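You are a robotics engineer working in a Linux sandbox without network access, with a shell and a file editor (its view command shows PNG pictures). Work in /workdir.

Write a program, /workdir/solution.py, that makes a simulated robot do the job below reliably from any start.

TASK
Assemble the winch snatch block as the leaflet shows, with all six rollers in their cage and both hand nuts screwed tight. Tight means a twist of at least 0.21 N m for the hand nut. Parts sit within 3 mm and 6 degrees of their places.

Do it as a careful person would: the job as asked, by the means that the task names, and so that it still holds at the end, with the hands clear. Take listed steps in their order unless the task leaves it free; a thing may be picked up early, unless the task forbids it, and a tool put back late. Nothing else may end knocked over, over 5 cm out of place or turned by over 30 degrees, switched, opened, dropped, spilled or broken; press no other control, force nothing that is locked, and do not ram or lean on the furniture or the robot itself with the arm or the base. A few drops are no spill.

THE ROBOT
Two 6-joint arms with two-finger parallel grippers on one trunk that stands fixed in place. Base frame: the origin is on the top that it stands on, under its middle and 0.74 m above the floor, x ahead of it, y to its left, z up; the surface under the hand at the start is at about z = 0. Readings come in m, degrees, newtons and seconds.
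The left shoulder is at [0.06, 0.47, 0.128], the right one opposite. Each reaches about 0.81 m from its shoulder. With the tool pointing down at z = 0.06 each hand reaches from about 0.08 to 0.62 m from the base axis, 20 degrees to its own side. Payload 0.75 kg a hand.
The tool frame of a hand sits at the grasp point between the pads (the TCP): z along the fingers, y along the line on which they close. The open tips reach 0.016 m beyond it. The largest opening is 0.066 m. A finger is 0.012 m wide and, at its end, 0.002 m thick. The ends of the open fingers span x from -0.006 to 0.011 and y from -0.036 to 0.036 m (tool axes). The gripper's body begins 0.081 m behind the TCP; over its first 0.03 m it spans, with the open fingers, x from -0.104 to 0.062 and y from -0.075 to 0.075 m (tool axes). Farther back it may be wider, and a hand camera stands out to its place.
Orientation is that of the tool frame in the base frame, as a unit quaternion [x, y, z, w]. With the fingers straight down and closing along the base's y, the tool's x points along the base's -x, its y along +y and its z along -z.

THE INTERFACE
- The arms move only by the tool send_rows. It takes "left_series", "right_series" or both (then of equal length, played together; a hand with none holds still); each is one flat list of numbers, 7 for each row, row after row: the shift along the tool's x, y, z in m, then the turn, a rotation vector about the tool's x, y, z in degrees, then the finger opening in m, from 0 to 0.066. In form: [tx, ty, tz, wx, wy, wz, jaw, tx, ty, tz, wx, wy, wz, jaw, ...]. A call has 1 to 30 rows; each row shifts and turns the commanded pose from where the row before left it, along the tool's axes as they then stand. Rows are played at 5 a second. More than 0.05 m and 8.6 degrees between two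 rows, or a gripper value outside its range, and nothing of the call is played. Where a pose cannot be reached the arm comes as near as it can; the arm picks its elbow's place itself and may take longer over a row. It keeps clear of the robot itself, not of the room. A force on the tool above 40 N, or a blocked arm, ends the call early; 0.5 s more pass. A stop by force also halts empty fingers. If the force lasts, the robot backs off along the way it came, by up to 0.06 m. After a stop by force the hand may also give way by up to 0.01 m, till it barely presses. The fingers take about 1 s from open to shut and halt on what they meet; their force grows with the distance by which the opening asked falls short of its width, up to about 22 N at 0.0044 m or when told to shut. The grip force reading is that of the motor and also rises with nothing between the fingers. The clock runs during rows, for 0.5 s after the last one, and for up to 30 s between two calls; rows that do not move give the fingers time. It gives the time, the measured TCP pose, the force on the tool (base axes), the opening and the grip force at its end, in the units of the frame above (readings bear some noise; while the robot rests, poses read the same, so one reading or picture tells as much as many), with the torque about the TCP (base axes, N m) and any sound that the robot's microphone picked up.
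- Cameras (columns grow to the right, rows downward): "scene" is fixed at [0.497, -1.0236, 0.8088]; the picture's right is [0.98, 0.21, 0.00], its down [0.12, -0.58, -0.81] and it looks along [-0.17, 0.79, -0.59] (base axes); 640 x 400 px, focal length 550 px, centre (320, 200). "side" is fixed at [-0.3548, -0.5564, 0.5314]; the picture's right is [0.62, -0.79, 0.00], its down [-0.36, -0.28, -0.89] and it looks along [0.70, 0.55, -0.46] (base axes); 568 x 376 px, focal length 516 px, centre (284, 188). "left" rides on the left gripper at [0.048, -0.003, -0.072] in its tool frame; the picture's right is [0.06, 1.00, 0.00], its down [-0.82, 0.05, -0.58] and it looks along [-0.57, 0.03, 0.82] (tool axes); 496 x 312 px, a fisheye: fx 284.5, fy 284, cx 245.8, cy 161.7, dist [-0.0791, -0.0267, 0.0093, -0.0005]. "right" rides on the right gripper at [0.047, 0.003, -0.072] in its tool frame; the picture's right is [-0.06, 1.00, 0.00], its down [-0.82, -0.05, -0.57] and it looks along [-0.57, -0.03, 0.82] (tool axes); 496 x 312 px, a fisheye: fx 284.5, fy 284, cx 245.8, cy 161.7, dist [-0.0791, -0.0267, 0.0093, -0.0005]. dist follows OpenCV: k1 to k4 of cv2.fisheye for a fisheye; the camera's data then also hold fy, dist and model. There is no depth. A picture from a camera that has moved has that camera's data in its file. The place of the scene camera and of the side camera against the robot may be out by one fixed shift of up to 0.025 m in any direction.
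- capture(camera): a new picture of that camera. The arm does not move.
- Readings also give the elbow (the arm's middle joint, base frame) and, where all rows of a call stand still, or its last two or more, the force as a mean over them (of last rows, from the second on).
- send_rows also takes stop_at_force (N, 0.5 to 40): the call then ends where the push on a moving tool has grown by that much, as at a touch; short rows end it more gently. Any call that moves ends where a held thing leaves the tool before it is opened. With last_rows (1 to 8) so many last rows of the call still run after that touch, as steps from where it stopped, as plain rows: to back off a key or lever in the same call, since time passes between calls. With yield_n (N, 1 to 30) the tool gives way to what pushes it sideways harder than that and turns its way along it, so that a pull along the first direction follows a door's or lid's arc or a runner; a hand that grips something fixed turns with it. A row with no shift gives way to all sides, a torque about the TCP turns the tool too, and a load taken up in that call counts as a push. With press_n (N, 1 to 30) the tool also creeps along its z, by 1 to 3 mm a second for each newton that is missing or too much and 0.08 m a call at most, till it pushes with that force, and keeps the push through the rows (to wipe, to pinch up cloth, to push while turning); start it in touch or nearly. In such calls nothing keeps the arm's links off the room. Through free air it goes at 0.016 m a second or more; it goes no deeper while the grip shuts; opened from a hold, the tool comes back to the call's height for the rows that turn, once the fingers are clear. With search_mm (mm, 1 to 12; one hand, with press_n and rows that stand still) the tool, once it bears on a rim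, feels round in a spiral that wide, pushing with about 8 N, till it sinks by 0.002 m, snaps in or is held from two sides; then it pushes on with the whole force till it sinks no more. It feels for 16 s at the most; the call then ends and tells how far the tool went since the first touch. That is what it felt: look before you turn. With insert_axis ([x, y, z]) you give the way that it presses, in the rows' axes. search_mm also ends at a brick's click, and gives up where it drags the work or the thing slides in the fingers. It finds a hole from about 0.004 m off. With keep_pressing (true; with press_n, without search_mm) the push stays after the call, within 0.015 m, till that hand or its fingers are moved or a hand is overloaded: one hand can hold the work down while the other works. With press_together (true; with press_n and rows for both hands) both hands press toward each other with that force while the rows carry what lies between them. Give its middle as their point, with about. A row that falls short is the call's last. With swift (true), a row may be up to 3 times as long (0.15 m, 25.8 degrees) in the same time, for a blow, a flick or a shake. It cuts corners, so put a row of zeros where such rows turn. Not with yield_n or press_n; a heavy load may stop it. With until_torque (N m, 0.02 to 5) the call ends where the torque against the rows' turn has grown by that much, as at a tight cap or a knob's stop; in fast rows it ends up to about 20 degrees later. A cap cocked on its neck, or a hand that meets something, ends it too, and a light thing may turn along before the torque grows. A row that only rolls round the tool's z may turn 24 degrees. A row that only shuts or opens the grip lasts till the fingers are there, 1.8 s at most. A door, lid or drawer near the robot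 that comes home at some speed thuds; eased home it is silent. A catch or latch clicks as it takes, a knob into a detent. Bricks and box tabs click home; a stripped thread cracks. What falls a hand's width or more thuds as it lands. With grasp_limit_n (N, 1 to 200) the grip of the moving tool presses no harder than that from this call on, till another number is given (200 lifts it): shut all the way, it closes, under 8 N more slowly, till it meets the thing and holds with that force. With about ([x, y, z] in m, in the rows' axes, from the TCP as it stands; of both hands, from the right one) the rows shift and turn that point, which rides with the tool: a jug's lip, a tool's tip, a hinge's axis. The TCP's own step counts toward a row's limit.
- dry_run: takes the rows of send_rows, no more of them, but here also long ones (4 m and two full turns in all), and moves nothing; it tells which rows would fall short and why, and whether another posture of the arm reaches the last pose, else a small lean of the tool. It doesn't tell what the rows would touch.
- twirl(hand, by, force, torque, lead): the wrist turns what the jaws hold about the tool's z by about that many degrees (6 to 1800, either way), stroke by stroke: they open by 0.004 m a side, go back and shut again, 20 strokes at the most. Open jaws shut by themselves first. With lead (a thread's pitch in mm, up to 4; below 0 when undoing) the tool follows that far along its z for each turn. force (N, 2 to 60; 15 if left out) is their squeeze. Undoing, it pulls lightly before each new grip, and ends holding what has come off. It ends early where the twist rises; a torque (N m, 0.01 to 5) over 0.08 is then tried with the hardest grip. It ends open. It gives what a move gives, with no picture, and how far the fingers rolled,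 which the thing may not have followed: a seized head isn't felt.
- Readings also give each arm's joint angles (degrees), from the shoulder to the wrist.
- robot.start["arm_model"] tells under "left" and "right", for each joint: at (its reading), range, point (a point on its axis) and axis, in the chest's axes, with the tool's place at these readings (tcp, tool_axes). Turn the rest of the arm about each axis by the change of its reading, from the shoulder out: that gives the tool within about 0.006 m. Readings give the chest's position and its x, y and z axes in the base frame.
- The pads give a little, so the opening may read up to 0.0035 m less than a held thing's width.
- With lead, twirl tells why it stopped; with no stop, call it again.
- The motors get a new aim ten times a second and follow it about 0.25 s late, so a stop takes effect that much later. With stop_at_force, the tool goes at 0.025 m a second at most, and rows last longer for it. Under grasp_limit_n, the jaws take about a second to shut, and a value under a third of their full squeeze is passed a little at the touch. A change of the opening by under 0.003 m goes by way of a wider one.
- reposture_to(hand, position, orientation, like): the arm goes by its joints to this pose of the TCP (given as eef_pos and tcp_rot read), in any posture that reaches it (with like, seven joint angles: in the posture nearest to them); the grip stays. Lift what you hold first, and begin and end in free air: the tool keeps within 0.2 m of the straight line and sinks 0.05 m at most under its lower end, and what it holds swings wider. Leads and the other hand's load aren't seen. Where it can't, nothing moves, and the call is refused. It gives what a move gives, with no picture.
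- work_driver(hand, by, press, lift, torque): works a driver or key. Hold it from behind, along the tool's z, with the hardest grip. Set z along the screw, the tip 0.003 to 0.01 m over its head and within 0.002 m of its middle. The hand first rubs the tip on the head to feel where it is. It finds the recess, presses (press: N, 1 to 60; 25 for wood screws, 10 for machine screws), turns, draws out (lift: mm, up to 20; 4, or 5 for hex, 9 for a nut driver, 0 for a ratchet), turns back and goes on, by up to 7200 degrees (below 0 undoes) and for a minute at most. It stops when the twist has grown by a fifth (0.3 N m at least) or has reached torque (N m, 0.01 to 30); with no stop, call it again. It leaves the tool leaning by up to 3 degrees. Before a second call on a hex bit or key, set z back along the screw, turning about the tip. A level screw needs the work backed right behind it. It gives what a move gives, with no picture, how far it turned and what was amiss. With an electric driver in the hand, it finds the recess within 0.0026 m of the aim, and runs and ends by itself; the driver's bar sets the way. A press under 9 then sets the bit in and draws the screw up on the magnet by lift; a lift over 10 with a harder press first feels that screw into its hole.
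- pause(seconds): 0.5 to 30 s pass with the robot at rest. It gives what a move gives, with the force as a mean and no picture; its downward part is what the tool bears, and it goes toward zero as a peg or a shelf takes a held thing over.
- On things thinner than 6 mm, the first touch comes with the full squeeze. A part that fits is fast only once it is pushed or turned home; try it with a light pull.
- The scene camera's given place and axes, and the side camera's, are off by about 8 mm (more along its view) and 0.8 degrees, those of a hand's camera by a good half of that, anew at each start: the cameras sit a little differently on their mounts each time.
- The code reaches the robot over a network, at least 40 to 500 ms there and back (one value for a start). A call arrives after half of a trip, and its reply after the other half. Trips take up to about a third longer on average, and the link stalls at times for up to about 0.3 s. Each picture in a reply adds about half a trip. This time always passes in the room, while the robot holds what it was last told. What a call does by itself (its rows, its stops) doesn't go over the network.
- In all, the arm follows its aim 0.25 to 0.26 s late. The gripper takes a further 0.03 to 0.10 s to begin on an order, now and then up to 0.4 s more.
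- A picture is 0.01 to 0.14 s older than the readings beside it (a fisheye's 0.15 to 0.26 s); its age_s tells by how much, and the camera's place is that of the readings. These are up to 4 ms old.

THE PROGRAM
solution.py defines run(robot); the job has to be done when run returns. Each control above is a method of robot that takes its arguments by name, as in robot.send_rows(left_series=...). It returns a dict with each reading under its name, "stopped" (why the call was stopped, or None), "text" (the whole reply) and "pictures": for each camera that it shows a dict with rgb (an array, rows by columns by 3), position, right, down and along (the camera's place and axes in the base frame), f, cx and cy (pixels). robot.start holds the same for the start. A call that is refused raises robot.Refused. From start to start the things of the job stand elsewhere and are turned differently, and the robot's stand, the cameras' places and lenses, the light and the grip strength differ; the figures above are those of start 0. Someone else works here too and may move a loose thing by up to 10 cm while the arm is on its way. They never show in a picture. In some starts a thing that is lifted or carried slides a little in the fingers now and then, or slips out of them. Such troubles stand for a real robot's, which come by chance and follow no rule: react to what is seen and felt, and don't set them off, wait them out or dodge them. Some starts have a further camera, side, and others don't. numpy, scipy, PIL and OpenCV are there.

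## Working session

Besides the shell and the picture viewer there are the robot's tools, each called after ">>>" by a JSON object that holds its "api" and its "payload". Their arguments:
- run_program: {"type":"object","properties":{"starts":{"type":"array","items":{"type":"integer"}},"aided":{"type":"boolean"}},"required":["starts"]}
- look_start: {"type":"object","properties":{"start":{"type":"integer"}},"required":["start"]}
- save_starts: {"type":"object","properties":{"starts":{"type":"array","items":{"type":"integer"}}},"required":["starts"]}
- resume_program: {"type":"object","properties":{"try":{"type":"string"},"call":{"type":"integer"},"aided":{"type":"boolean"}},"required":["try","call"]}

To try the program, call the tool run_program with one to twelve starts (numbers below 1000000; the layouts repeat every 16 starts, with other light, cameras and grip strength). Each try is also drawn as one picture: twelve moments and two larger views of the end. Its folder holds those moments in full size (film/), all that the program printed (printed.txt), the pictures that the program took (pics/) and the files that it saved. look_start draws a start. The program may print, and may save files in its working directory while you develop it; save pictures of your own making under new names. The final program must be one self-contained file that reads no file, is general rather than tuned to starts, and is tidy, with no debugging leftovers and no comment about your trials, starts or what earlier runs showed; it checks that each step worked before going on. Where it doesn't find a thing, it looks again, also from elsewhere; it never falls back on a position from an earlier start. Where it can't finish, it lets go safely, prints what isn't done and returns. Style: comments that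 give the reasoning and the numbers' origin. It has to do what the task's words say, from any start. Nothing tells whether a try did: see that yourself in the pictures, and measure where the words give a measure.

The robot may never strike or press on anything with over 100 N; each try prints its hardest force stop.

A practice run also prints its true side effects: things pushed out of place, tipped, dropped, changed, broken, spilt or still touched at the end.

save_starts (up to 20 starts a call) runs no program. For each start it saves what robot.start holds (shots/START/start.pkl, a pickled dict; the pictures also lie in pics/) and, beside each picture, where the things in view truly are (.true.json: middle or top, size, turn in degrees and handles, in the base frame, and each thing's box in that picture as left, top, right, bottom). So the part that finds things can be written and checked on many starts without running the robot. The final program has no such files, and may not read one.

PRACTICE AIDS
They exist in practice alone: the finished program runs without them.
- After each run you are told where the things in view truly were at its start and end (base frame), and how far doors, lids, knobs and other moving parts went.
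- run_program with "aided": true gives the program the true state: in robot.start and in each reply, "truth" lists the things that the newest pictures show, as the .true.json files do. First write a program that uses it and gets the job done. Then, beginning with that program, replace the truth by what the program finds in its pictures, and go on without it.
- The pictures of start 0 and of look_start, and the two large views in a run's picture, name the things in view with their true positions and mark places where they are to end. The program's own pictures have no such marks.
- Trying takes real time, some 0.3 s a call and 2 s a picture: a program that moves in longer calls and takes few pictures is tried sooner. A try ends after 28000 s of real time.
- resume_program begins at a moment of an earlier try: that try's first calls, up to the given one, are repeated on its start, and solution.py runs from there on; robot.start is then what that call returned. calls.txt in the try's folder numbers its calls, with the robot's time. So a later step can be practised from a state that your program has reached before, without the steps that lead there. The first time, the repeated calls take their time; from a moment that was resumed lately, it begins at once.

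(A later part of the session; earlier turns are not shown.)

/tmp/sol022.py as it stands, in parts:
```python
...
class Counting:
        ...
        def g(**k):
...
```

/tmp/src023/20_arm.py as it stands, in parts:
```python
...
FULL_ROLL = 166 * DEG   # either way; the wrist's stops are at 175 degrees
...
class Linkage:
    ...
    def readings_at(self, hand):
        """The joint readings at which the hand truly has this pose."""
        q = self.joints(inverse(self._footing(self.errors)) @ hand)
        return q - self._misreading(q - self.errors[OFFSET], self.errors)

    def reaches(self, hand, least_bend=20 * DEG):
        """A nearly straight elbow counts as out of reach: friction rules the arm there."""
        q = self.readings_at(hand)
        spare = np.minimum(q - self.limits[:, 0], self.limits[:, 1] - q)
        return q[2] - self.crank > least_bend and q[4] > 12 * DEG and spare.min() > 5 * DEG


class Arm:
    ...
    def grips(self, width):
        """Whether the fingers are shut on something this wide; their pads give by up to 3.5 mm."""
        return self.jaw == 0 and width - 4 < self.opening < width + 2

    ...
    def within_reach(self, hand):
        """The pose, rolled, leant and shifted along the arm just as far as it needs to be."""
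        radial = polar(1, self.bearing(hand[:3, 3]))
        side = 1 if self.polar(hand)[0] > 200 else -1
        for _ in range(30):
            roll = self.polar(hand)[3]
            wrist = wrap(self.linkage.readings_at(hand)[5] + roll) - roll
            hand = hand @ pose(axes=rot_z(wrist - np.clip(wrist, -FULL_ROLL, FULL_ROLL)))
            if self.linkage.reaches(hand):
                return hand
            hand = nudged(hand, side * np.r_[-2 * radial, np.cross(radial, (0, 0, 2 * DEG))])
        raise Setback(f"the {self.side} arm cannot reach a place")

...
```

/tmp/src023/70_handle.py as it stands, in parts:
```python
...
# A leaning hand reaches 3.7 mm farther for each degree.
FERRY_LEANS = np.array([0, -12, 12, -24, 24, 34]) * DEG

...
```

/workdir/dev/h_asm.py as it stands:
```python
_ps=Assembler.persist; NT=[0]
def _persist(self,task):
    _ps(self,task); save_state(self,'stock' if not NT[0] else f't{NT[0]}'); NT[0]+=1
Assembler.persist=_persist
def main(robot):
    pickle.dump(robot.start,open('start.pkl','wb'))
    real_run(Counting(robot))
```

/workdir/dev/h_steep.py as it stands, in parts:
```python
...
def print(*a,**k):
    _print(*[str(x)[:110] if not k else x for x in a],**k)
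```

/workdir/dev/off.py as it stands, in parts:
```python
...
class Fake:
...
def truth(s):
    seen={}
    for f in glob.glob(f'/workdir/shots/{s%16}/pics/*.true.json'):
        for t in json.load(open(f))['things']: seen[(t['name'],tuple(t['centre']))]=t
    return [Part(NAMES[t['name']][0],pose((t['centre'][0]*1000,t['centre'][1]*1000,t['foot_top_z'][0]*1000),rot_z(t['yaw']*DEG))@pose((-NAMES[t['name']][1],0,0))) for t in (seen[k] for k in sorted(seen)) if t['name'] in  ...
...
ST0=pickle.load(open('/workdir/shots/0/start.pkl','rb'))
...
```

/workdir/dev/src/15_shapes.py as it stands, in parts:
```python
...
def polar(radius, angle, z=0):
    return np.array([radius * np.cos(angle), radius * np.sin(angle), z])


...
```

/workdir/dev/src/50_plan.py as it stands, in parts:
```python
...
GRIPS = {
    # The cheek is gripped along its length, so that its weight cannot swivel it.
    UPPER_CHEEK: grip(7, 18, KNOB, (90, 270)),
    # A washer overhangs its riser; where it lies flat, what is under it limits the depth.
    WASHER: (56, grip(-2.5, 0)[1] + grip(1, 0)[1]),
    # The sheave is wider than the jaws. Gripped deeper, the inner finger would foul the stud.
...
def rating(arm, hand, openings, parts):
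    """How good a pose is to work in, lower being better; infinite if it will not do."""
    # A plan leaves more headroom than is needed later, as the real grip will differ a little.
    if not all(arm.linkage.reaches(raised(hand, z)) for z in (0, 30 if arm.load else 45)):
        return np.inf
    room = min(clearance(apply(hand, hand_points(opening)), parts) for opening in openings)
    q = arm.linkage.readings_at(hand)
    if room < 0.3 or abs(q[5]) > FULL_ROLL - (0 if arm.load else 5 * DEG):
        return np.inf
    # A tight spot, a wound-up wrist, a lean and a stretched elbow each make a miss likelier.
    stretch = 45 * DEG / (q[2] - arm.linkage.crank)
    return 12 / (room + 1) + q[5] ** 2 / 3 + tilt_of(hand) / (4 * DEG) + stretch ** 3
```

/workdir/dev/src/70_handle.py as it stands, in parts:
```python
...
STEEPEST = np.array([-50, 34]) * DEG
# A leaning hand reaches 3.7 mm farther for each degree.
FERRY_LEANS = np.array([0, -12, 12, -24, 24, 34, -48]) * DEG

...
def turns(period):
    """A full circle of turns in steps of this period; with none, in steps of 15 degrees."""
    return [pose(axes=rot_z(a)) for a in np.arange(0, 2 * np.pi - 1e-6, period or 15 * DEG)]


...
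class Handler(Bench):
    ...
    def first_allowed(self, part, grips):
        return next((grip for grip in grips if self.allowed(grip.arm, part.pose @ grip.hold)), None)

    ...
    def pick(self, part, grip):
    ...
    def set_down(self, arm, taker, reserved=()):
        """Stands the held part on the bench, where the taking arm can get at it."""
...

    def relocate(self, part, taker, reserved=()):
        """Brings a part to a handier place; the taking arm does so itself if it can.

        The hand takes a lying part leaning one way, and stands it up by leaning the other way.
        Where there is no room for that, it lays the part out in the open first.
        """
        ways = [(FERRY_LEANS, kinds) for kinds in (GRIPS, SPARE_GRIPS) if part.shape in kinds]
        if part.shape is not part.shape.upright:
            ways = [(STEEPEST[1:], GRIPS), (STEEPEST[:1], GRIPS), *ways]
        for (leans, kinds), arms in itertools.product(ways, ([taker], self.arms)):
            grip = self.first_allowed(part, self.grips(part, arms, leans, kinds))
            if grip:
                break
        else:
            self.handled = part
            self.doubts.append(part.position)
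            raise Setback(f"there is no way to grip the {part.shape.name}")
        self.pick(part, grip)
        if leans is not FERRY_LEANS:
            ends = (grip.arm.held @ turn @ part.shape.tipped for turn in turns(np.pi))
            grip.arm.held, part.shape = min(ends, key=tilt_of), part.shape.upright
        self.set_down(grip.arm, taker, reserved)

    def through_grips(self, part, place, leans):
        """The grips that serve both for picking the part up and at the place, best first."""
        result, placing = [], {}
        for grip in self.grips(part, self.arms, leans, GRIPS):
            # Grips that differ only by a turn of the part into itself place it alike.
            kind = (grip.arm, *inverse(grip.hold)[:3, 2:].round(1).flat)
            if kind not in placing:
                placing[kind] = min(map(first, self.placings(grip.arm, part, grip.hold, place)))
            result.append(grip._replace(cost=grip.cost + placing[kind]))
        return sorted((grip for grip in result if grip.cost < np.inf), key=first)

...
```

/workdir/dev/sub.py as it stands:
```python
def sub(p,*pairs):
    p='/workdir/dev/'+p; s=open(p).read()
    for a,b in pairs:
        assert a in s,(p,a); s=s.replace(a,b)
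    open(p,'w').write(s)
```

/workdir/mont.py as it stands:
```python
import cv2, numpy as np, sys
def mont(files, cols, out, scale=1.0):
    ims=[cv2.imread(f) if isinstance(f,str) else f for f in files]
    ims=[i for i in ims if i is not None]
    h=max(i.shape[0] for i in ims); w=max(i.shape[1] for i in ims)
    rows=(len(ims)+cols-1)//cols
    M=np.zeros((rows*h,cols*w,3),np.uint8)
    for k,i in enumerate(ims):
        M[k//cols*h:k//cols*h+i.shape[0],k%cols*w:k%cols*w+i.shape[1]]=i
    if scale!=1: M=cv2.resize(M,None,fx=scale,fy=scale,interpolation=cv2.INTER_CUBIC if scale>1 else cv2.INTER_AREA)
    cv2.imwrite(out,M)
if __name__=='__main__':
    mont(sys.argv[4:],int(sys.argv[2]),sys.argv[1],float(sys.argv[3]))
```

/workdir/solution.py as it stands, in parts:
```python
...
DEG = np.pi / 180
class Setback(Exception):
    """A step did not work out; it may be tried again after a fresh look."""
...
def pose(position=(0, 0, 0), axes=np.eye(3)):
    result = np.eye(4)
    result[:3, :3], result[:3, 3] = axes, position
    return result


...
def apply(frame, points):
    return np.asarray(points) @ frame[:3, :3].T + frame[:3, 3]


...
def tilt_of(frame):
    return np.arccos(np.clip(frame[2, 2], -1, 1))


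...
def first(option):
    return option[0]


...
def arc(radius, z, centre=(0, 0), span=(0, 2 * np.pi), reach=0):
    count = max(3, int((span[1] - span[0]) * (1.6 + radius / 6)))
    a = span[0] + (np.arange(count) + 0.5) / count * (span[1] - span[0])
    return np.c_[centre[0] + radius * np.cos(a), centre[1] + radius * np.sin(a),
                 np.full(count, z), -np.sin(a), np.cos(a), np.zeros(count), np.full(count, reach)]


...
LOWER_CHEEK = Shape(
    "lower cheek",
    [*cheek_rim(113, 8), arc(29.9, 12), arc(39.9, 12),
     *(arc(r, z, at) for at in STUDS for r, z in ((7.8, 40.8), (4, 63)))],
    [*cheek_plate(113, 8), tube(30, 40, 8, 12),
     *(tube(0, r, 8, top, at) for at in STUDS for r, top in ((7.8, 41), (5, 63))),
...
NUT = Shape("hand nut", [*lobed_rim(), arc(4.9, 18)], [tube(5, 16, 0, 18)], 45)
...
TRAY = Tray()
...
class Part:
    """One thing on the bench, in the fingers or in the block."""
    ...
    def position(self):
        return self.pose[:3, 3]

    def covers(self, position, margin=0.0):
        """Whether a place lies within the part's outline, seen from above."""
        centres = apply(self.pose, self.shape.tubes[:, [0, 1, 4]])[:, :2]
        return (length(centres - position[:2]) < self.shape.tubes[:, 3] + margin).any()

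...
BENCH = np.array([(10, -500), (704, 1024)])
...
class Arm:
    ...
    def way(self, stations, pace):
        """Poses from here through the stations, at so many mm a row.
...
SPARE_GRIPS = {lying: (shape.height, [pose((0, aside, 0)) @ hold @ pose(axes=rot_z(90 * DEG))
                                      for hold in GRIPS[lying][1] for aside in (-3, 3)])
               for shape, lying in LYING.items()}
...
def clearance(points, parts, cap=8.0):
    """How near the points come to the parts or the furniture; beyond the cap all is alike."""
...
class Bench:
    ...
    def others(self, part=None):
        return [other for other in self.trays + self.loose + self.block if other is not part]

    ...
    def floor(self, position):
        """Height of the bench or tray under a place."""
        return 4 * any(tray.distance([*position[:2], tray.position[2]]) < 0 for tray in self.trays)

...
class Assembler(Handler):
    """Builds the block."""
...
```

```bash
cd /workdir && cat > /tmp/e1.py <<'E'
from sub import sub
sub('src/20_arm.py',
('''        side = 1 if self.polar(hand)[0] > 200 else -1
''','''        # Leaning outwards eases a stretched arm, and inwards a cramped arm or a straight wrist.
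        forearm, pitch = self.linkage.readings_at(hand)[3:5]
        side = 1 if self.polar(hand)[0] > 200 and pitch * np.cos(forearm) > 15 * DEG else -1
'''),
('''        """A nearly straight elbow counts as out of reach: friction rules the arm there."""
''','''        """A nearly straight elbow or wrist counts as out of reach: the arm aims badly there."""
'''))
sub('src/50_plan.py',
('''    if room < 0.3 or abs(q[5]) > FULL_ROLL - (0 if arm.load else 5 * DEG):
        return np.inf
    # A tight spot, a wound-up wrist, a lean and a stretched elbow each make a miss likelier.
    stretch = 45 * DEG / (q[2] - arm.linkage.crank)
    return 12 / (room + 1) + q[5] ** 2 / 3 + tilt_of(hand) / (4 * DEG) + stretch ** 3
''','''    if room < 0.3 or abs(q[5]) > FULL_ROLL - (0 if arm.load else 5 * DEG) or q[4] < 18 * DEG:
        return np.inf
    # A tight spot, a wound-up wrist, a lean and a stretched joint each make a miss likelier.
    stretch = (45 * DEG / (q[2] - arm.linkage.crank)) ** 3 + (25 * DEG / q[4]) ** 4
    return 12 / (room + 1) + q[5] ** 2 / 3 + tilt_of(hand) / (4 * DEG) + stretch
'''))
sub('src/70_handle.py',
('np.array([0, -12, 12, -24, 24, 34, -48])','np.array([0, -12, 12, -24, 24, 34])'),
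('''        if part.shape is not part.shape.upright:
            ways = [(STEEPEST[1:], GRIPS), (STEEPEST[:1], GRIPS), *ways]
''','''        steep = [((lean,), GRIPS) for lean in STEEPEST[::-1]]
        lying = part.shape is not part.shape.upright
        ways = steep + ways if lying else ways + steep
'''),
('''        if leans is not FERRY_LEANS:
''','''        if lying and leans is not FERRY_LEANS:
'''))
E
./py /tmp/e1.py; grep -n "least_bend" dev/src/*.py; dev/build.sh h_base.py h_asm.py; cp dev/final_027.txt solution.py; sed -n 1,200p dev/off.py | head -90; ls shots; sed -n '/^def furniture_distance/,/^$/p' dev/src/15_shapes.py
```

```text
dev/src/20_arm.py:103:    def reaches(self, hand, least_bend=20 * DEG):
dev/src/20_arm.py:107:        return q[2] - self.crank > least_bend and q[4] > 12 * DEG and spare.min() > 5 * DEG
# offline helpers built on lib
import sys,pickle,glob,json,time; sys.path.insert(0,'/workdir/dev'); sys.path.insert(0,'/workdir')
import lib
from lib import *
from mont import mont
np.set_printoptions(precision=2,suppress=True,linewidth=200)
class Fake:
    def __init__(s,start): s.start=start
def mkview(arm,reply,pic):
    arm._take(reply); v=View(arm,pic); v.rgb=pic['rgb']; return v
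def survey(d):
    st,log=pickle.load(open(d+'/survey.pkl','rb')); arms={s:Arm(Fake(st),s) for s in ('left','right')}
    return st,arms,[mkview(arms[s],r,p) for s,r,p in log]
NAMES={'lower cheek':(LOWER_CHEEK,39),'upper cheek':(UPPER_CHEEK,30),'thrust washer':(WASHER,0),'rope sheave':(SHEAVE,0),'inner race':(RACE,0),'roller cage':(CAGE,0),'steel roller':(ROLLER,0),'spacer bush':(BUSH,0),'anchor eye':(EYE,36),'hand nut':(NUT,0)}
def truth(s):
    seen={}
    for f in glob.glob(f'/workdir/shots/{s%16}/pics/*.true.json'):
        for t in json.load(open(f))['things']: seen[(t['name'],tuple(t['centre']))]=t
    return [Part(NAMES[t['name']][0],pose((t['centre'][0]*1000,t['centre'][1]*1000,t['foot_top_z'][0]*1000),rot_z(t['yaw']*DEG))@pose((-NAMES[t['name']][1],0,0))) for t in (seen[k] for k in sorted(seen)) if t['name'] in NAMES]
def draw(v,parts=(),z=1,mask=False,pts=None,crop=None,col=(0,255,0)):
    im=cv2.resize(np.ascontiguousarray(v.rgb[:,:,::-1]),None,fx=z,fy=z,interpolation=cv2.INTER_CUBIC)
    if mask:
        c,_=cv2.findContours(cv2.resize(v.clear,None,fx=z,fy=z),cv2.RETR_LIST,cv2.CHAIN_APPROX_NONE); cv2.drawContours(im,c,-1,(255,0,255),1)
    P=[v.visible_outline(p,parts)[1] for p in parts]+([pts] if pts is not None else [])
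    for px in P:
        for a,b in ((px+.5)*z-.5).round().astype(int):
            if 0<=a<496*z-1 and 0<=b<312*z-1: im[b:b+1+(z>2),a:a+1+(z>2)]=col
    if crop is not None:
        c=(v.project(crop[0])*z).astype(int); im=cv2.getRectSubPix(im,(crop[1],crop[1]),(float(c[0]),float(c[1])))
    return im
def show(P,T):
    for p in P:
        d=min((q for q in T if q.shape is p.shape),key=lambda q:apart(q.pose,p.pose),default=None)
        print(f'   {p.shape.name:12s}{p.support:.2f}',p.position.round(),(p.position-d.position).round(1) if d and apart(d.pose,p.pose)<12 else 'FALSE')
def crops(V,pos,parts=(),z=3,size=150,n=8):
    return ([draw(v,parts,z,True,crop=(np.array(pos,float),size)) for v in V if v.faces(np.array(pos,float),0) and sample(v.clear,v.project(np.array([[pos]],float)))[0,0]]+[np.zeros((size,size,3),np.uint8)]*n)[:n]
def boot(d):
    st,arms,V=survey(d); A=list(arms.values())
    for a in A: fit_mount(a,[v for v in V if v.arm is a])
    calibrate_roughly(A,V); S=Search(V); P=[]
    for sh,n in ((LOWER_CHEEK,1),(UPPER_CHEEK,1),(WASHER,2)): P+=S.find(sh,n,P,6)
    calibrate_finely(A,[(V,P)]); return A,V,P
def mosaic(V,z,area=BENCH):
    area=np.array(area); T=np.zeros((*area[1,::-1],3)); W=np.zeros((*area[1,::-1],1))+1e-9
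    for v in V:
        c=v.colours; v.colours=v.rgb[...,::-1].astype(np.int16)*LEVELS; w,im,ok=v.plan(area,z); v.colours=c
        T[w]+=im*ok[...,None]; W[w]+=ok[...,None]
    return (T/W).astype(np.uint8)
def dims(obs,label='',reach=2.5):
    """obs: list of (view, part, others). Fits per edge group an outward offset and a height offset."""
    sh=obs[0][1].shape; E=sh.edges; gap=length(np.diff(E[:,:3],axis=0)); 
    cut=np.r_[0,1+np.flatnonzero((gap>7.5)|(np.diff(E[:,2])!=0)|(np.diff(E[:,6])!=0)|((E[1:,3:6]*E[:-1,3:6]).sum(1)<.75)),len(E)]
    out=[]
    for a,b in zip(cut,cut[1:]):
        rows=[]
        for v,p,o in obs:
            sh.edges=E[a:b]; P,px,n=v.visible_outline(p,o); P0=v.outline(E[a:b],p.pose)[0]; sh.edges=E
            if not len(P): continue
            k=[length(P0-x).argmin() for x in P]; N=np.c_[seen_from_above(E[a:b])[1],np.zeros(b-a)][k]@p.pose[:3,:3].T
            rows.append((np.c_[((v.project(P+.01*N)-px)*n).sum(1),((v.project(P+.01*p.pose[:3,2])-px)*n).sum(1)]*100,*v.find_edges(px,n,reach)))
        if not rows: continue
        J,m,c=map(np.concatenate,zip(*rows)); st=robust_step(J,m,c,.5,np.eye(2),np.zeros(2))
        out.append(f'[{E[a,0]:.0f},{E[a,1]:.0f},{E[a,2]:.0f}] dr{st[0]:+.2f} dz{st[1]:+.2f} s{(c*np.exp(-((m-J@st)/.9)**2)).mean():.2f}')
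    print(sh.name,label,len(obs),'; '.join(out[:9]))
def loadview(d,n,arms=None,raw=False):
    r=pickle.load(open(f'{d}/view{n:03d}.pkl','rb')); pic=dict(r['pic'],rgb=cv2.imdecode(r['png'],1)[...,::-1])
    if arms is None:
        a=Arm(Fake(ST0),r['side'])
    else: a=arms[r['side']]
    if not raw: a.linkage.errors=r['errors']; a.mount=raised(r['mount'],2.1*(d.split('/')[-1]<'011'))
    v=mkview(a,r['reply'],pic); v.n=n; return v
ST0=pickle.load(open('/workdir/shots/0/start.pkl','rb'))
SHAPES={v.name:v for v in vars(lib).values() if isinstance(v,Shape)}
for v in LYING.values(): v.name='lying '+v.name; SHAPES[v.name]=v
def restock(d,cls=None):
    b=(cls or Bench)(Fake(pickle.load(open(d+'/start.pkl','rb')))); arms={a.side:a for a in b.arms}
    V=[loadview(d,n,arms,True) for n in range(sum(map(len,SURVEY.values())))]; b.survey=lambda:V; b.take_stock(); return b,V
def stocked(d,n=21):
    d='/workdir/runs/'+d; s=pickle.load(open(d+'/state_stock.pkl','rb')); st=pickle.load(open(d+'/start.pkl','rb')); arms={}
    for ad,ld in s['arms']:
        a=Arm(Fake(st),ad['side']); a.mount=ad['mount']; a.linkage.errors=ld['errors']; arms[a.side]=a
    return [loadview(d,k,arms,True) for k in range(n)],[Part(SHAPES[k],f) for k,f,*_ in s['loose']]
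def vtruth(d,n):
    T=pickle.load(open(f'{d}/truth{n:03d}.pkl','rb'))
    T=T if isinstance(T,list) else T.get('things') or [t for v in T.values() for t in (v['things'] if isinstance(v,dict) else v)]
    return [Part(NAMES[t['name']][0],pose((t['centre'][0]*1000,t['centre'][1]*1000,t['centre'][2]*1000-NAMES[t['name']][0].height/2),rot_z(t['yaw']*DEG))@pose((-NAMES[t['name']][1],0,0))) for t in T if t['name'] in NAMES]
def notes(d): return [(c,w,vs,[Part(SHAPES[k],f) for k,f in P]) for c,w,vs,P in pickle.load(open(d+'/notes.pkl','rb'))]
lib.note=lib.pz=lambda *a:None
0
1
10
11
12
13
14
15
2
3
4
5
6
7
8
9
def furniture_distance(points):
    """Distance from the fixed things: leaflet board, wall, the trunk's pole, the arms' feet."""
    x, y, z = np.moveaxis(points, -1, 0)
    board = np.maximum((528 - x) * np.sin(62 * DEG) + z * np.cos(62 * DEG), abs(y - 82) - 213)
    off_foot = np.hypot(x - 60, abs(y) - 470)
    feet = np.minimum(np.maximum(off_foot - 110, z - 20), np.maximum(off_foot - 75, z - 180))
    pole = np.hypot(x, y) - np.interp(z, (50, 130), (55, 25))
    # Their feet are known well; their slopes leave up to 8 mm of doubt.
    return np.min([np.minimum(board, pole) - np.clip(z / 8, 0, 8), feet, 738 - x], axis=0)
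```

```bash
cd /workdir && cat dev/src/15_shapes.py
```

```text
# ------------------------------------------------------------------------------ shapes
# All dimensions were triangulated from hand-camera pictures. Polished sides mirror the
# bench, so mostly the rims of top faces serve as edges. An edge point is a row of
# (position, tangent, reach): the outline of a rounded body lies "reach" off its centre line.

def arc(radius, z, centre=(0, 0), span=(0, 2 * np.pi), reach=0):
    count = max(3, int((span[1] - span[0]) * (1.6 + radius / 6)))
    a = span[0] + (np.arange(count) + 0.5) / count * (span[1] - span[0])
    return np.c_[centre[0] + radius * np.cos(a), centre[1] + radius * np.sin(a),
                 np.full(count, z), -np.sin(a), np.cos(a), np.zeros(count), np.full(count, reach)]


def straight(start, end, count, reach=0):
    start, way = np.array(start, float), np.subtract(end, start)
    steps = (np.arange(count)[:, None] + 0.5) / count
    return np.c_[start + steps * way, np.tile([*way / length(way), reach], (count, 1))]


def polar(radius, angle, z=0):
    return np.array([radius * np.cos(angle), radius * np.sin(angle), z])


def turned(edges, angle):
    return np.c_[edges[:, :3] @ rot_z(angle).T, edges[:, 3:6] @ rot_z(angle).T, edges[:, 6]]


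def seen_from_above(edges):
    """Where edge points lie in a plan view, and the normals there."""
    normals = edges[:, [4, 3]] * (1, -1)
    return edges[:, :2] + edges[:, 6:] * normals, normals


def tube(inner, outer, bottom, top, centre=(0, 0)):
    """An upright hollow cylinder; bodies are unions of these."""
    return [centre[0], centre[1], inner or -np.inf, outer, bottom, top]


def flanks(radius, height):
    """The sides and the foot of an upright cylinder."""
    sides = [straight((0, 0, 1), (0, 0, height - 1), height // 5, r) for r in (-radius, radius)]
    return [arc(radius, 0.5)[::2], *sides]


def cheek_rim(span, z):
    """A cheek is the hull of a disc of 61 mm radius and one of 26 mm, "span" apart."""
    a = np.arccos((61 - 26) / span)
    return [arc(61, z, span=(a, 2 * np.pi - a)), arc(26, z, (span, 0), (-a, a)),
            *(straight(polar(61, s, z), polar(26, s, z) + (span, 0, 0), 20) for s in (a, -a))]


def cheek_plate(span, top):
    return [tube(0, 61 - 35 * t, 0, top, (span * t, 0)) for t in (0, 0.4, 0.75, 1)]


def prong_top(angle):
    span = (angle - 12 * DEG, angle + 12 * DEG)
    return [arc(16.8, 20, span=span), arc(27.85, 20, span=span),
            *(straight(polar(17, a, 20), polar(27.5, a, 20), 4) for a in span)]


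def lobed_rim():
    """A nut has eight lobes of 1 mm on a radius of 14.9 mm."""
    angles = np.linspace(0, 2 * np.pi, 49) + np.pi / 48
    corners = [polar(14.9 + np.cos(8 * a), a, 18) for a in angles]
    return [straight(start, end, 1) for start, end in zip(corners, corners[1:])]


class Shape:
    """A kind of part. Its origin is on its main axis, at its underside."""

    def __init__(self, name, edges, tubes, period=0, levels=(0, 4), top_view=None):
        self.name, self.edges, self.tubes = name, np.vstack(edges), np.array(tubes, float)
        self.period = period * DEG   # the turn after which it looks the same; 0 if round
        self.levels = levels         # heights it may rest at: bench 0, tray 4, riser 12
        self.upright = self
        self.height = self.tubes[:, 5].max()
        self.radius = (length(self.tubes[:, :2]) + self.tubes[:, 3]).max()
        # A search begins with the circles about the main axis, which no turn changes;
        # a shape that has none is tried at every 15 degrees.
        self.top_view = self.edges if top_view is None else np.vstack(top_view)
        spots, normals = seen_from_above(self.top_view)
        about_axis = abs((spots * normals[:, ::-1] * (1, -1)).sum(axis=1)) < 1e-6
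        rings, points = np.unique(np.c_[length(spots), self.top_view[:, 2]][about_axis].round(2),
                                  axis=0, return_counts=True)
        circles = [turned(arc(*ring), a) for ring in rings[points > 6] for a in (0, 1, 2)]
        self.patterns = ([np.vstack(circles)] if circles else
                         [turned(self.top_view, a) for a in np.arange(0, self.period, 15 * DEG)])

    def distance(self, x, y, z):
        result = np.inf
        for cx, cy, inner, outer, bottom, top in self.tubes.tolist():
            r = np.hypot(x - cx, y - cy)
            result = np.minimum(result, np.maximum(np.maximum(r - outer, inner - r),
                                                   np.maximum(z - top, bottom - z)))
        return result


STUDS = MAIN_STUD, STUD_2 = (0, 0), (95, 0)
KNOB = (47.5, 0)
PRONGS = np.arange(6) * 60 * DEG + 30 * DEG
LOWER_CHEEK = Shape(
    "lower cheek",
    [*cheek_rim(113, 8), arc(29.9, 12), arc(39.9, 12),
     *(arc(r, z, at) for at in STUDS for r, z in ((7.8, 40.8), (4, 63)))],
    [*cheek_plate(113, 8), tube(30, 40, 8, 12),
     *(tube(0, r, 8, top, at) for at in STUDS for r, top in ((7.8, 41), (5, 63))),
     *(tube(0, 2, 8, 21, (129, y)) for y in (-12.3, 12.3))], 360, (0,))
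UPPER_CHEEK = Shape(
    "upper cheek", [*cheek_rim(95, 5.6), arc(8, 5.6), arc(8, 5.6, STUD_2), arc(8.4, 24, KNOB)],
    [*cheek_plate(95, 5.6), tube(0, 9, 5, 24, KNOB)], 360, (0, 4, 12))
WASHER = Shape("washer", [arc(28, 4), arc(8.2, 4)], [tube(8.2, 28, 0, 4)], 0, (0, 4, 12))
SHEAVE = Shape("sheave", [arc(54.5, 21), arc(29, 21)], [tube(29, 55, 0, 21)])
RACE = Shape("inner race", [arc(15.6, 22), arc(8.7, 22)], [tube(8.3, 16, 0, 22)])
CAGE = Shape(
    "cage", [arc(28.15, 2), arc(16.25, 2), *(e for a in PRONGS for e in prong_top(a))],
    [tube(16.3, 28.2, 0, 2), *(tube(0, 0.22 * r, 2, 20, polar(r, a))
                               for a in PRONGS for r in (20, 23.5))], 60)
ROLLER = Shape("roller", [arc(5.1, 19), *flanks(6, 19)], [tube(0, 6, 0, 19)],
               top_view=[arc(5.1, 19)])
BUSH = Shape("bush", [arc(12.2, 30), arc(8.5, 30), *flanks(12.2, 30)], [tube(8.3, 12.2, 0, 30)],
             top_view=[arc(12.2, 30), arc(8.5, 30), arc(12.2, 0)])
EYE = Shape(
    "eye",
    [arc(22, 16), arc(13, 16), arc(21, 8, (66, 0), reach=-7),
     arc(21, 8, (66, 0), (-2.7, 2.7), 7),
     *(straight((23, 6 * side, 13), (38, 6 * side, 13), 4, -2 * side) for side in (-1, 1))],
    [tube(13, 22, 0, 16), tube(14, 28, 4, 12, (66, 0)),
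     *(tube(0, 7.5, 1, 15, (x, 0)) for x in (25, 32, 39))], 360)
NUT = Shape("hand nut", [*lobed_rim(), arc(4.9, 18)], [tube(5, 16, 0, 18)], 45)


class Lying(Shape):
    """A round part that has fallen over. Its origin is on the floor under its middle."""

    def __init__(self, upright):
        inner, r, _, height = upright.tubes[0, 2:]
        half = height / 2
        self.tipped = pose((-half, 0, r), rot_y(90 * DEG))
        rims = np.vstack([arc(radius, height) for radius in (inner + 0.4, r - 0.5) if radius > 0])
        end = np.c_[apply(self.tipped, rims[:, :3]), rims[:, 3:6] @ rot_y(90 * DEG).T, rims[:, 6]]
        sides = [straight((1 - half, 0, r), (half - 1, 0, r), 10, side * r) for side in (-1, 1)]
        # From above it shows glints along its length, which stop at its ends.
        z = 1.4 * r
        glints = [straight((-half, y, z), (half, y, z), 6) for y in np.linspace(-r, r, 6)]
        crests = [straight((x, -r, z), (x, r, z), 12) for x in (-half, half)]
        super().__init__(upright.name, [end, turned(end, np.pi), *sides],
                         [tube(0, r, 0, 2 * r, (x, 0)) for x in (-half / 2, half / 2)],
                         180, top_view=glints + crests)
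        self.upright = upright

    def distance(self, x, y, z):
        return self.upright.distance(self.tipped[2, 3] - z, y, x - self.tipped[0, 3])


LYING = {shape: Lying(shape) for shape in (RACE, ROLLER, BUSH, NUT)}


class Tray(Shape):
    """A tray of 280 by 240 mm, with a floor 4 mm thick and a rim 11 mm high."""

    def __init__(self):
        corners = [(138, 118, 11), (-138, 118, 11), (-138, -118, 11), (138, -118, 11)]
        super().__init__("tray", [straight(corners[i - 1], corners[i], 40) for i in range(4)],
                         [tube(0, 184, 0, 11)], 180, (0,))

    def distance(self, x, y, z):
        outside = np.maximum(abs(x) - 140, abs(y) - 120)
        return np.maximum(outside, np.minimum(z - 4, np.maximum(z - 11, -7 - outside)))


TRAY = Tray()
HOLDERS = [(-105, y, 0) for y in range(-90, 91, 36)]   # the roller tray's six empty sockets


class Part:
    """One thing on the bench, in the fingers or in the block."""

    def __init__(self, shape, frame):
        self.shape, self.pose, self.levels = shape, frame, shape.levels
        self.support = 0.0    # the share of its visible edges that the last fit found
        self.evidence = 0.0   # the same, marked down where few pictures showed it

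    @property
    def position(self):
        return self.pose[:3, 3]

    def covers(self, position, margin=0.0):
        """Whether a place lies within the part's outline, seen from above."""
        centres = apply(self.pose, self.shape.tubes[:, [0, 1, 4]])[:, :2]
        return (length(centres - position[:2]) < self.shape.tubes[:, 3] + margin).any()

    def distance(self, points):
        """About how far these points lie outside the body; below zero inside."""
        local = apply(inverse(self.pose), points).astype(np.float32)
        return self.shape.distance(local[..., 0], local[..., 1], local[..., 2])

    def merges_with(self, others):
        """Whether much of its outline, taken at about mid-height, lies in the bench or a part."""
        x, y, z = self.shape.top_view[self.shape.top_view[:, 2] > 3, :3].T
        points = apply(self.pose, np.c_[x, y, z / 2 + 2])
        gaps = np.min([points[:, 2], *(other.distance(points) for other in others)], axis=0)
        return np.mean(gaps < 1.5) > 0.3


# Cross-sections of a finger: height, from x, to x, and inner and outer side beyond the jaw.
FINGER = np.array([(2, -5, 5, 0, 1.8), (36, -13, 17.3, 3.3, 16.4), (51, -18, 22.6, 4.8, 26),
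                   (64, -25, 27, 6, 30), (82, -25, 40, 8, 40)])


def finger_corners(opening, side):
    return np.array([[(x, side * (opening / 2 + y), z) for x in (x0, x1) for y in (y0, y1)]
                     for z, x0, x1, y0, y1 in FINGER])


def finger_edges(opening):
    """The fingers' outline as their own camera sees it."""
    lines = [((-3.3, -0.09, 2.17), (3.3, -0.09, 2.08), 8),
             ((5.55, 0.07, 3.68), (22.6, 4.81, 51.0), 29),
             ((-5.41, 2.7, 4.45), (-11.75, 16.4, 36.0), 28)]
    return np.vstack([straight(*(np.add(line[:2], (0, opening / 2, 0)) * (1, side, 1)), line[2])
                      for line in lines for side in (-1, 1)])


# The part of the bench that the arms can reach: its corner and its size.
BENCH = np.array([(10, -500), (704, 1024)])


def furniture_distance(points):
    """Distance from the fixed things: leaflet board, wall, the trunk's pole, the arms' feet."""
    x, y, z = np.moveaxis(points, -1, 0)
    board = np.maximum((528 - x) * np.sin(62 * DEG) + z * np.cos(62 * DEG), abs(y - 82) - 213)
    off_foot = np.hypot(x - 60, abs(y) - 470)
    feet = np.minimum(np.maximum(off_foot - 110, z - 20), np.maximum(off_foot - 75, z - 180))
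    pole = np.hypot(x, y) - np.interp(z, (50, 130), (55, 25))
    # Their feet are known well; their slopes leave up to 8 mm of doubt.
    return np.min([np.minimum(board, pole) - np.clip(z / 8, 0, 8), feet, 738 - x], axis=0)


def open_bench(area, scale=1):
    """A map of the places in an area (corner, size) that no furniture stands on."""
    x, y = np.meshgrid(*(corner + np.arange(0, size, scale) for corner, size in np.transpose(area)))
    return furniture_distance(np.dstack([x, y, 0 * x])) > 0
```

```bash
cd /workdir && cat > /tmp/e2.py <<'E'
from sub import sub
sub('src/20_arm.py',('def reaches(self, hand, least_bend=20 * DEG):','def reaches(self, hand):'),('> least_bend and','> 20 * DEG and'))
E
./py /tmp/e2.py; dev/build.sh h_base.py h_asm.py; cp dev/final_027.txt solution.py
cat > dev/mc.py <<'E'
from off import *
rng=np.random.default_rng(int(sys.argv[1])); n=bad=0; t0=time.time(); stats=collections.Counter()
b=Assembler(Fake(ST0)); b.trays=[Part(TRAY,pose(c)) for c in((376,-204,0),(365,358,0))]
T={s:truth(s) for s in range(16)}
while time.time()-t0<float(sys.argv[2]):
    s=rng.integers(16); P=[copy.copy(p) for p in T[s]]
    b.block=[p for p in P if p.shape is LOWER_CHEEK]; b.loose=[p for p in P if p.shape is not LOWER_CHEEK]
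    p=b.loose[rng.integers(len(b.loose))]; old=p.position.copy()
    p.pose=pose(polar(rng.uniform(40,100),rng.uniform(0,7)))@p.pose; p.pose[2,3]=b.floor(p.position)
    pts=apply(p.pose,np.vstack([arc(r,3.0,(x,y))[:,:3] for x,y,_,r,*_ in p.shape.tubes]))
    if clearance(pts,b.others(p))<2: continue
    n+=1
    for k,(leans,kinds) in enumerate([((0,),GRIPS),(FERRY_LEANS,GRIPS),(FERRY_LEANS,SPARE_GRIPS),(STEEPEST[:1],GRIPS)]):
        if p.shape in kinds and b.grips(p,b.arms,leans,kinds): stats[k]+=1; break
    else: bad+=1; print('NO GRIP',s,p.shape.name,old.round(),p.position.round())
    if k==3: print('steep',s,p.shape.name,p.position.round())
    if not((p.position[:2]>BENCH[0]+10)&(p.position[:2]<BENCH.sum(0)-10)).all(): print('OFF MAP',s,p.shape.name,p.position.round())
print(n,bad,stats)
E
(./py dev/mc.py 1 240 > /tmp/mc1.txt &) ; ./py dev/mc.py 2 240 > /tmp/mc2.txt; sleep 5; cat /tmp/mc1.txt /tmp/mc2.txt | tail -50
```

```text
NO GRIP 12 sheave [303. 397.   4.] [402. 385.   4.]
steep 12 sheave [402. 385.   4.]
NO GRIP 1 inner race [ 625. -188.    0.] [ 719. -183.    0.]
steep 1 inner race [ 719. -183.    0.]
OFF MAP 1 inner race [ 719. -183.    0.]
OFF MAP 14 roller [ 331. -499.    0.]
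steep 2 roller [ 625. -151.    0.]
OFF MAP 14 roller [  16. -177.    0.]
NO GRIP 8 hand nut [323. -48.   0.] [ 351. -143.    4.]
steep 8 hand nut [ 351. -143.    4.]
NO GRIP 9 washer [ 333. -133.   12.] [ 337. -212.    4.]
steep 9 washer [ 337. -212.    4.]
NO GRIP 9 washer [ 333. -211.   12.] [ 307. -121.    4.]
steep 9 washer [ 307. -121.    4.]
1262 5 Counter({0: 1122, 1: 134, 3: 1})
OFF MAP 11 hand nut [ 324. -490.    0.]
NO GRIP 1 inner race [ 625. -188.    0.] [ 695. -157.    0.]
steep 1 inner race [ 695. -157.    0.]
OFF MAP 13 cage [291. 530.   0.]
steep 0 hand nut [ 645. -150.    0.]
OFF MAP 13 cage [309. 515.   0.]
NO GRIP 3 eye [ 483. -166.    3.] [ 391. -191.    4.]
steep 3 eye [ 391. -191.    4.]
steep 12 hand nut [ 304. -218.    4.]
NO GRIP 10 roller [424. -58.   0.] [477. -17.   0.]
steep 10 roller [477. -17.   0.]
NO GRIP 12 hand nut [ 399. -238.    4.] [ 341. -225.    4.]
steep 12 hand nut [ 341. -225.    4.]
NO GRIP 15 washer [ 333. -211.   12.] [ 335. -127.    4.]
steep 15 washer [ 335. -127.    4.]
OFF MAP 13 cage [310. 531.   0.]
NO GRIP 13 washer [ 333. -133.   12.] [ 338. -204.    4.]
steep 13 washer [ 338. -204.    4.]
NO GRIP 15 eye [ 450. -127.    3.] [ 361. -131.    4.]
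steep 15 eye [ 361. -131.    4.]
1253 7 Counter({0: 1142, 1: 101, 3: 2, 2: 1})
```

```bash
cd /workdir && cat > /tmp/e3.py <<'E'
from sub import sub
import re
s=open('/workdir/dev/src/70_handle.py').read()
a=s.index('    def relocate('); b=s.index('    def through_grips(')
new='''    def relocate(self, part, taker, reserved=()):
        """Brings a part to a handier place; the taking arm does so itself if it can.

        The hand takes a lying part leaning one way, and stands it up by leaning the other way.
        Where there is no room for that, it lays the part out in the open first.
        """
        lying = part.shape is not part.shape.upright
        easy = [(FERRY_LEANS, kinds) for kinds in (GRIPS, SPARE_GRIPS) if part.shape in kinds]
        steep = [((lean,), GRIPS) for lean in STEEPEST[::-1]]
        ways = steep + easy if lying else easy + steep
        for (leans, kinds), arms in itertools.product(ways, ([taker], self.arms)):
            grip = self.first_allowed(part, self.grips(part, arms, leans, kinds))
            if grip:
                self.pick(part, grip)
                if lying and leans is not FERRY_LEANS:
                    ends = (grip.arm.held @ turn @ part.shape.tipped for turn in turns(np.pi))
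                    grip.arm.held, part.shape = min(ends, key=tilt_of), part.shape.upright
                self.set_down(grip.arm, taker, reserved)
                return
        # If fresh looks have not helped, a neighbour within a finger's reach has to make room.
        neighbours = [other for other in self.loose
                      if other is not part and other.covers(part.position, part.shape.radius + 20)]
        if neighbours and self.setbacks > 1 and not reserved:
            self.relocate(self.dice.choice(neighbours), taker, [part])
        else:
            self.doubts.append(part.position)
        self.handled = part
        raise Setback(f"there is no way to grip the {part.shape.name}")

'''
open('/workdir/dev/src/70_handle.py','w').write(s[:a]+new+s[b:])
E
./py /tmp/e3.py; dev/build.sh h_base.py h_asm.py; cat dev/mock.py | head -60; time python3 dev/mock.py 016_start0 14 | tail -5; cp dev/final_027.txt solution.py
```

```text
# smoke test: runs solution.py against an ideal robot that replays a recorded survey; later fits are faked
import sys,os,pickle,runpy,shutil,glob,numpy as np,cv2
from scipy.spatial.transform import Rotation as Ro
d='/workdir/runs/'+sys.argv[1]; shutil.rmtree('/tmp/mock'+os.environ.get('M',''),ignore_errors=True); os.makedirs('/tmp/mock'+os.environ.get('M','')); os.chdir('/tmp/mock'+os.environ.get('M',''))
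G={'__name__':'sol'}; exec(compile(open('/workdir/solution.py').read(),'/workdir/solution.py','exec'),G)
class R:
    class Refused(Exception): pass
    def __init__(s): s.start=pickle.load(open(d+'/start.pkl','rb')); s.s={k:v for k,v in s.start.items() if k!='pictures'}; s.n=0
    def send_rows(s,**k):
        for h in('left','right'):
            for r in np.reshape(k.get(h+'_series',[]),(-1,7)):
                q=Ro.from_quat(s.s[h+'_tcp_rot']); s.s[h+'_eef_pos']=s.s[h+'_eef_pos']+q.apply(r[:3]); s.s[h+'_tcp_rot']=(q*Ro.from_rotvec(r[3:6],degrees=True)).as_quat(); s.s[h+'_opening']=max(r[6],W[0]/1000)
        s.s['left_torque']=s.s['right_torque']=[0,0,.5]
        return dict(s.s,stopped=None,text='')
    def dry_run(s,**k): return dict(text='')
    def pause(s,**k): return dict(s.s,stopped=None,text='')
    def twirl(s,**k): return dict(s.s,stopped=None,text='')
    def capture(s,camera):
        r=pickle.load(open(f'{d}/view{min(s.n,20):03d}.pkl','rb')); s.n+=1
        return dict(pictures={camera:dict(r['pic'],rgb=cv2.imdecode(r['png'],1)[...,::-1])})
r=R(); W=[0]; rf=G['refine']
def refine(part,*a,**k):
    p=part.pose; rf(part,*a,**k)
    if r.n>21:
        G["carry"]([part,*k.get("riders",())],p); part.support=.7
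        if part.shape in G["GRIPS"] and sys._getframe(2).f_code.co_name=="pick": W[0]=G['GRIPS'][part.shape][0]-1
    return part.support
G['refine']=refine
def loc(parts,*a):
    parts[0].support=.7; return .7
G['locate']=loc
for nm in('calibrate_finely',):
    def mk(f): return lambda *a,**k: f(*a,**k) if r.n<=21 else None
    G[nm]=mk(G[nm])
sys.path.insert(0,'/workdir/dev'); import off
def stock(b):
    r.n=22; b.scenes=[]; P=G['Part']; b.loose=[P(G['SHAPES'][p.shape.name],p.pose) for p in off.truth(int(sys.argv[2]) if sys.argv[2:] else 0)]+[P(G['NUT'],G['pose']((385,-400,0)))]
    for p in b.loose: p.support=p.evidence=.7
    b.trays=[P(G['TRAY'],G['pose'](c)) for c in((376,-204,0),(365,358,0))]
    b.block=[p for p in b.loose if p.shape is G['LOWER_CHEEK']]; b.loose.remove(b.block[0])
    G['Search'].find=lambda s,sh,*a,**k:[p for p in b.loose if p.shape is sh][:1]
G['Bench'].take_stock=stock
def fb(b):
    G['carry'](b.block,G['pose']((-25,35,0))@b.block[0].pose); b.block[0].support=.7
G['Assembler'].find_block=fb
_co=G['Handler'].close_on
def co(b,arm,part,hand,width): W[0]=width-1; _co(b,arm,part,hand,width)
G['Handler'].close_on=co
G['Linkage'].lag=lambda s,q,sense:0
G['run'](r)
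The snatch block is assembled, and both hand nuts are tight.
real	1m1.143s
user	0m36.159s
sys	0m0.464s
```

```bash
cd /workdir && cat > /tmp/t3.py <<'E'
from off import *
b=Assembler(Fake(ST0)); b.trays=[Part(TRAY,pose(c)) for c in((376,-204,0),(365,358,0))]
P=truth(12); b.block=[p for p in P if p.shape is LOWER_CHEEK]; b.loose=[p for p in P if p.shape is not LOWER_CHEEK]
p=[p for p in P if p.shape is NUT][0]; p.pose=pose((341,-225,4))
b.allowed=lambda *a:True; b.pick=lambda part,g:print('pick',part.shape.name,g.cost); b.set_down=lambda *a:print('set',a[2:])
for b.setbacks in(0,2):
    try: b.relocate(p,b.arms[0])
    except Setback as s: print(s,len(b.doubts))
E
./py /tmp/t3.py; python3 dev/final.py && wc solution.py && cp solution.py dev/final_029.txt
```

```text
there is no way to grip the hand nut 1
pick washer 4.499737281051635
set ([<lib.Part object at 0x7f5c8e948510>],)
there is no way to grip the hand nut 1
2060 lines
  2060  12936 102349 solution.py
```

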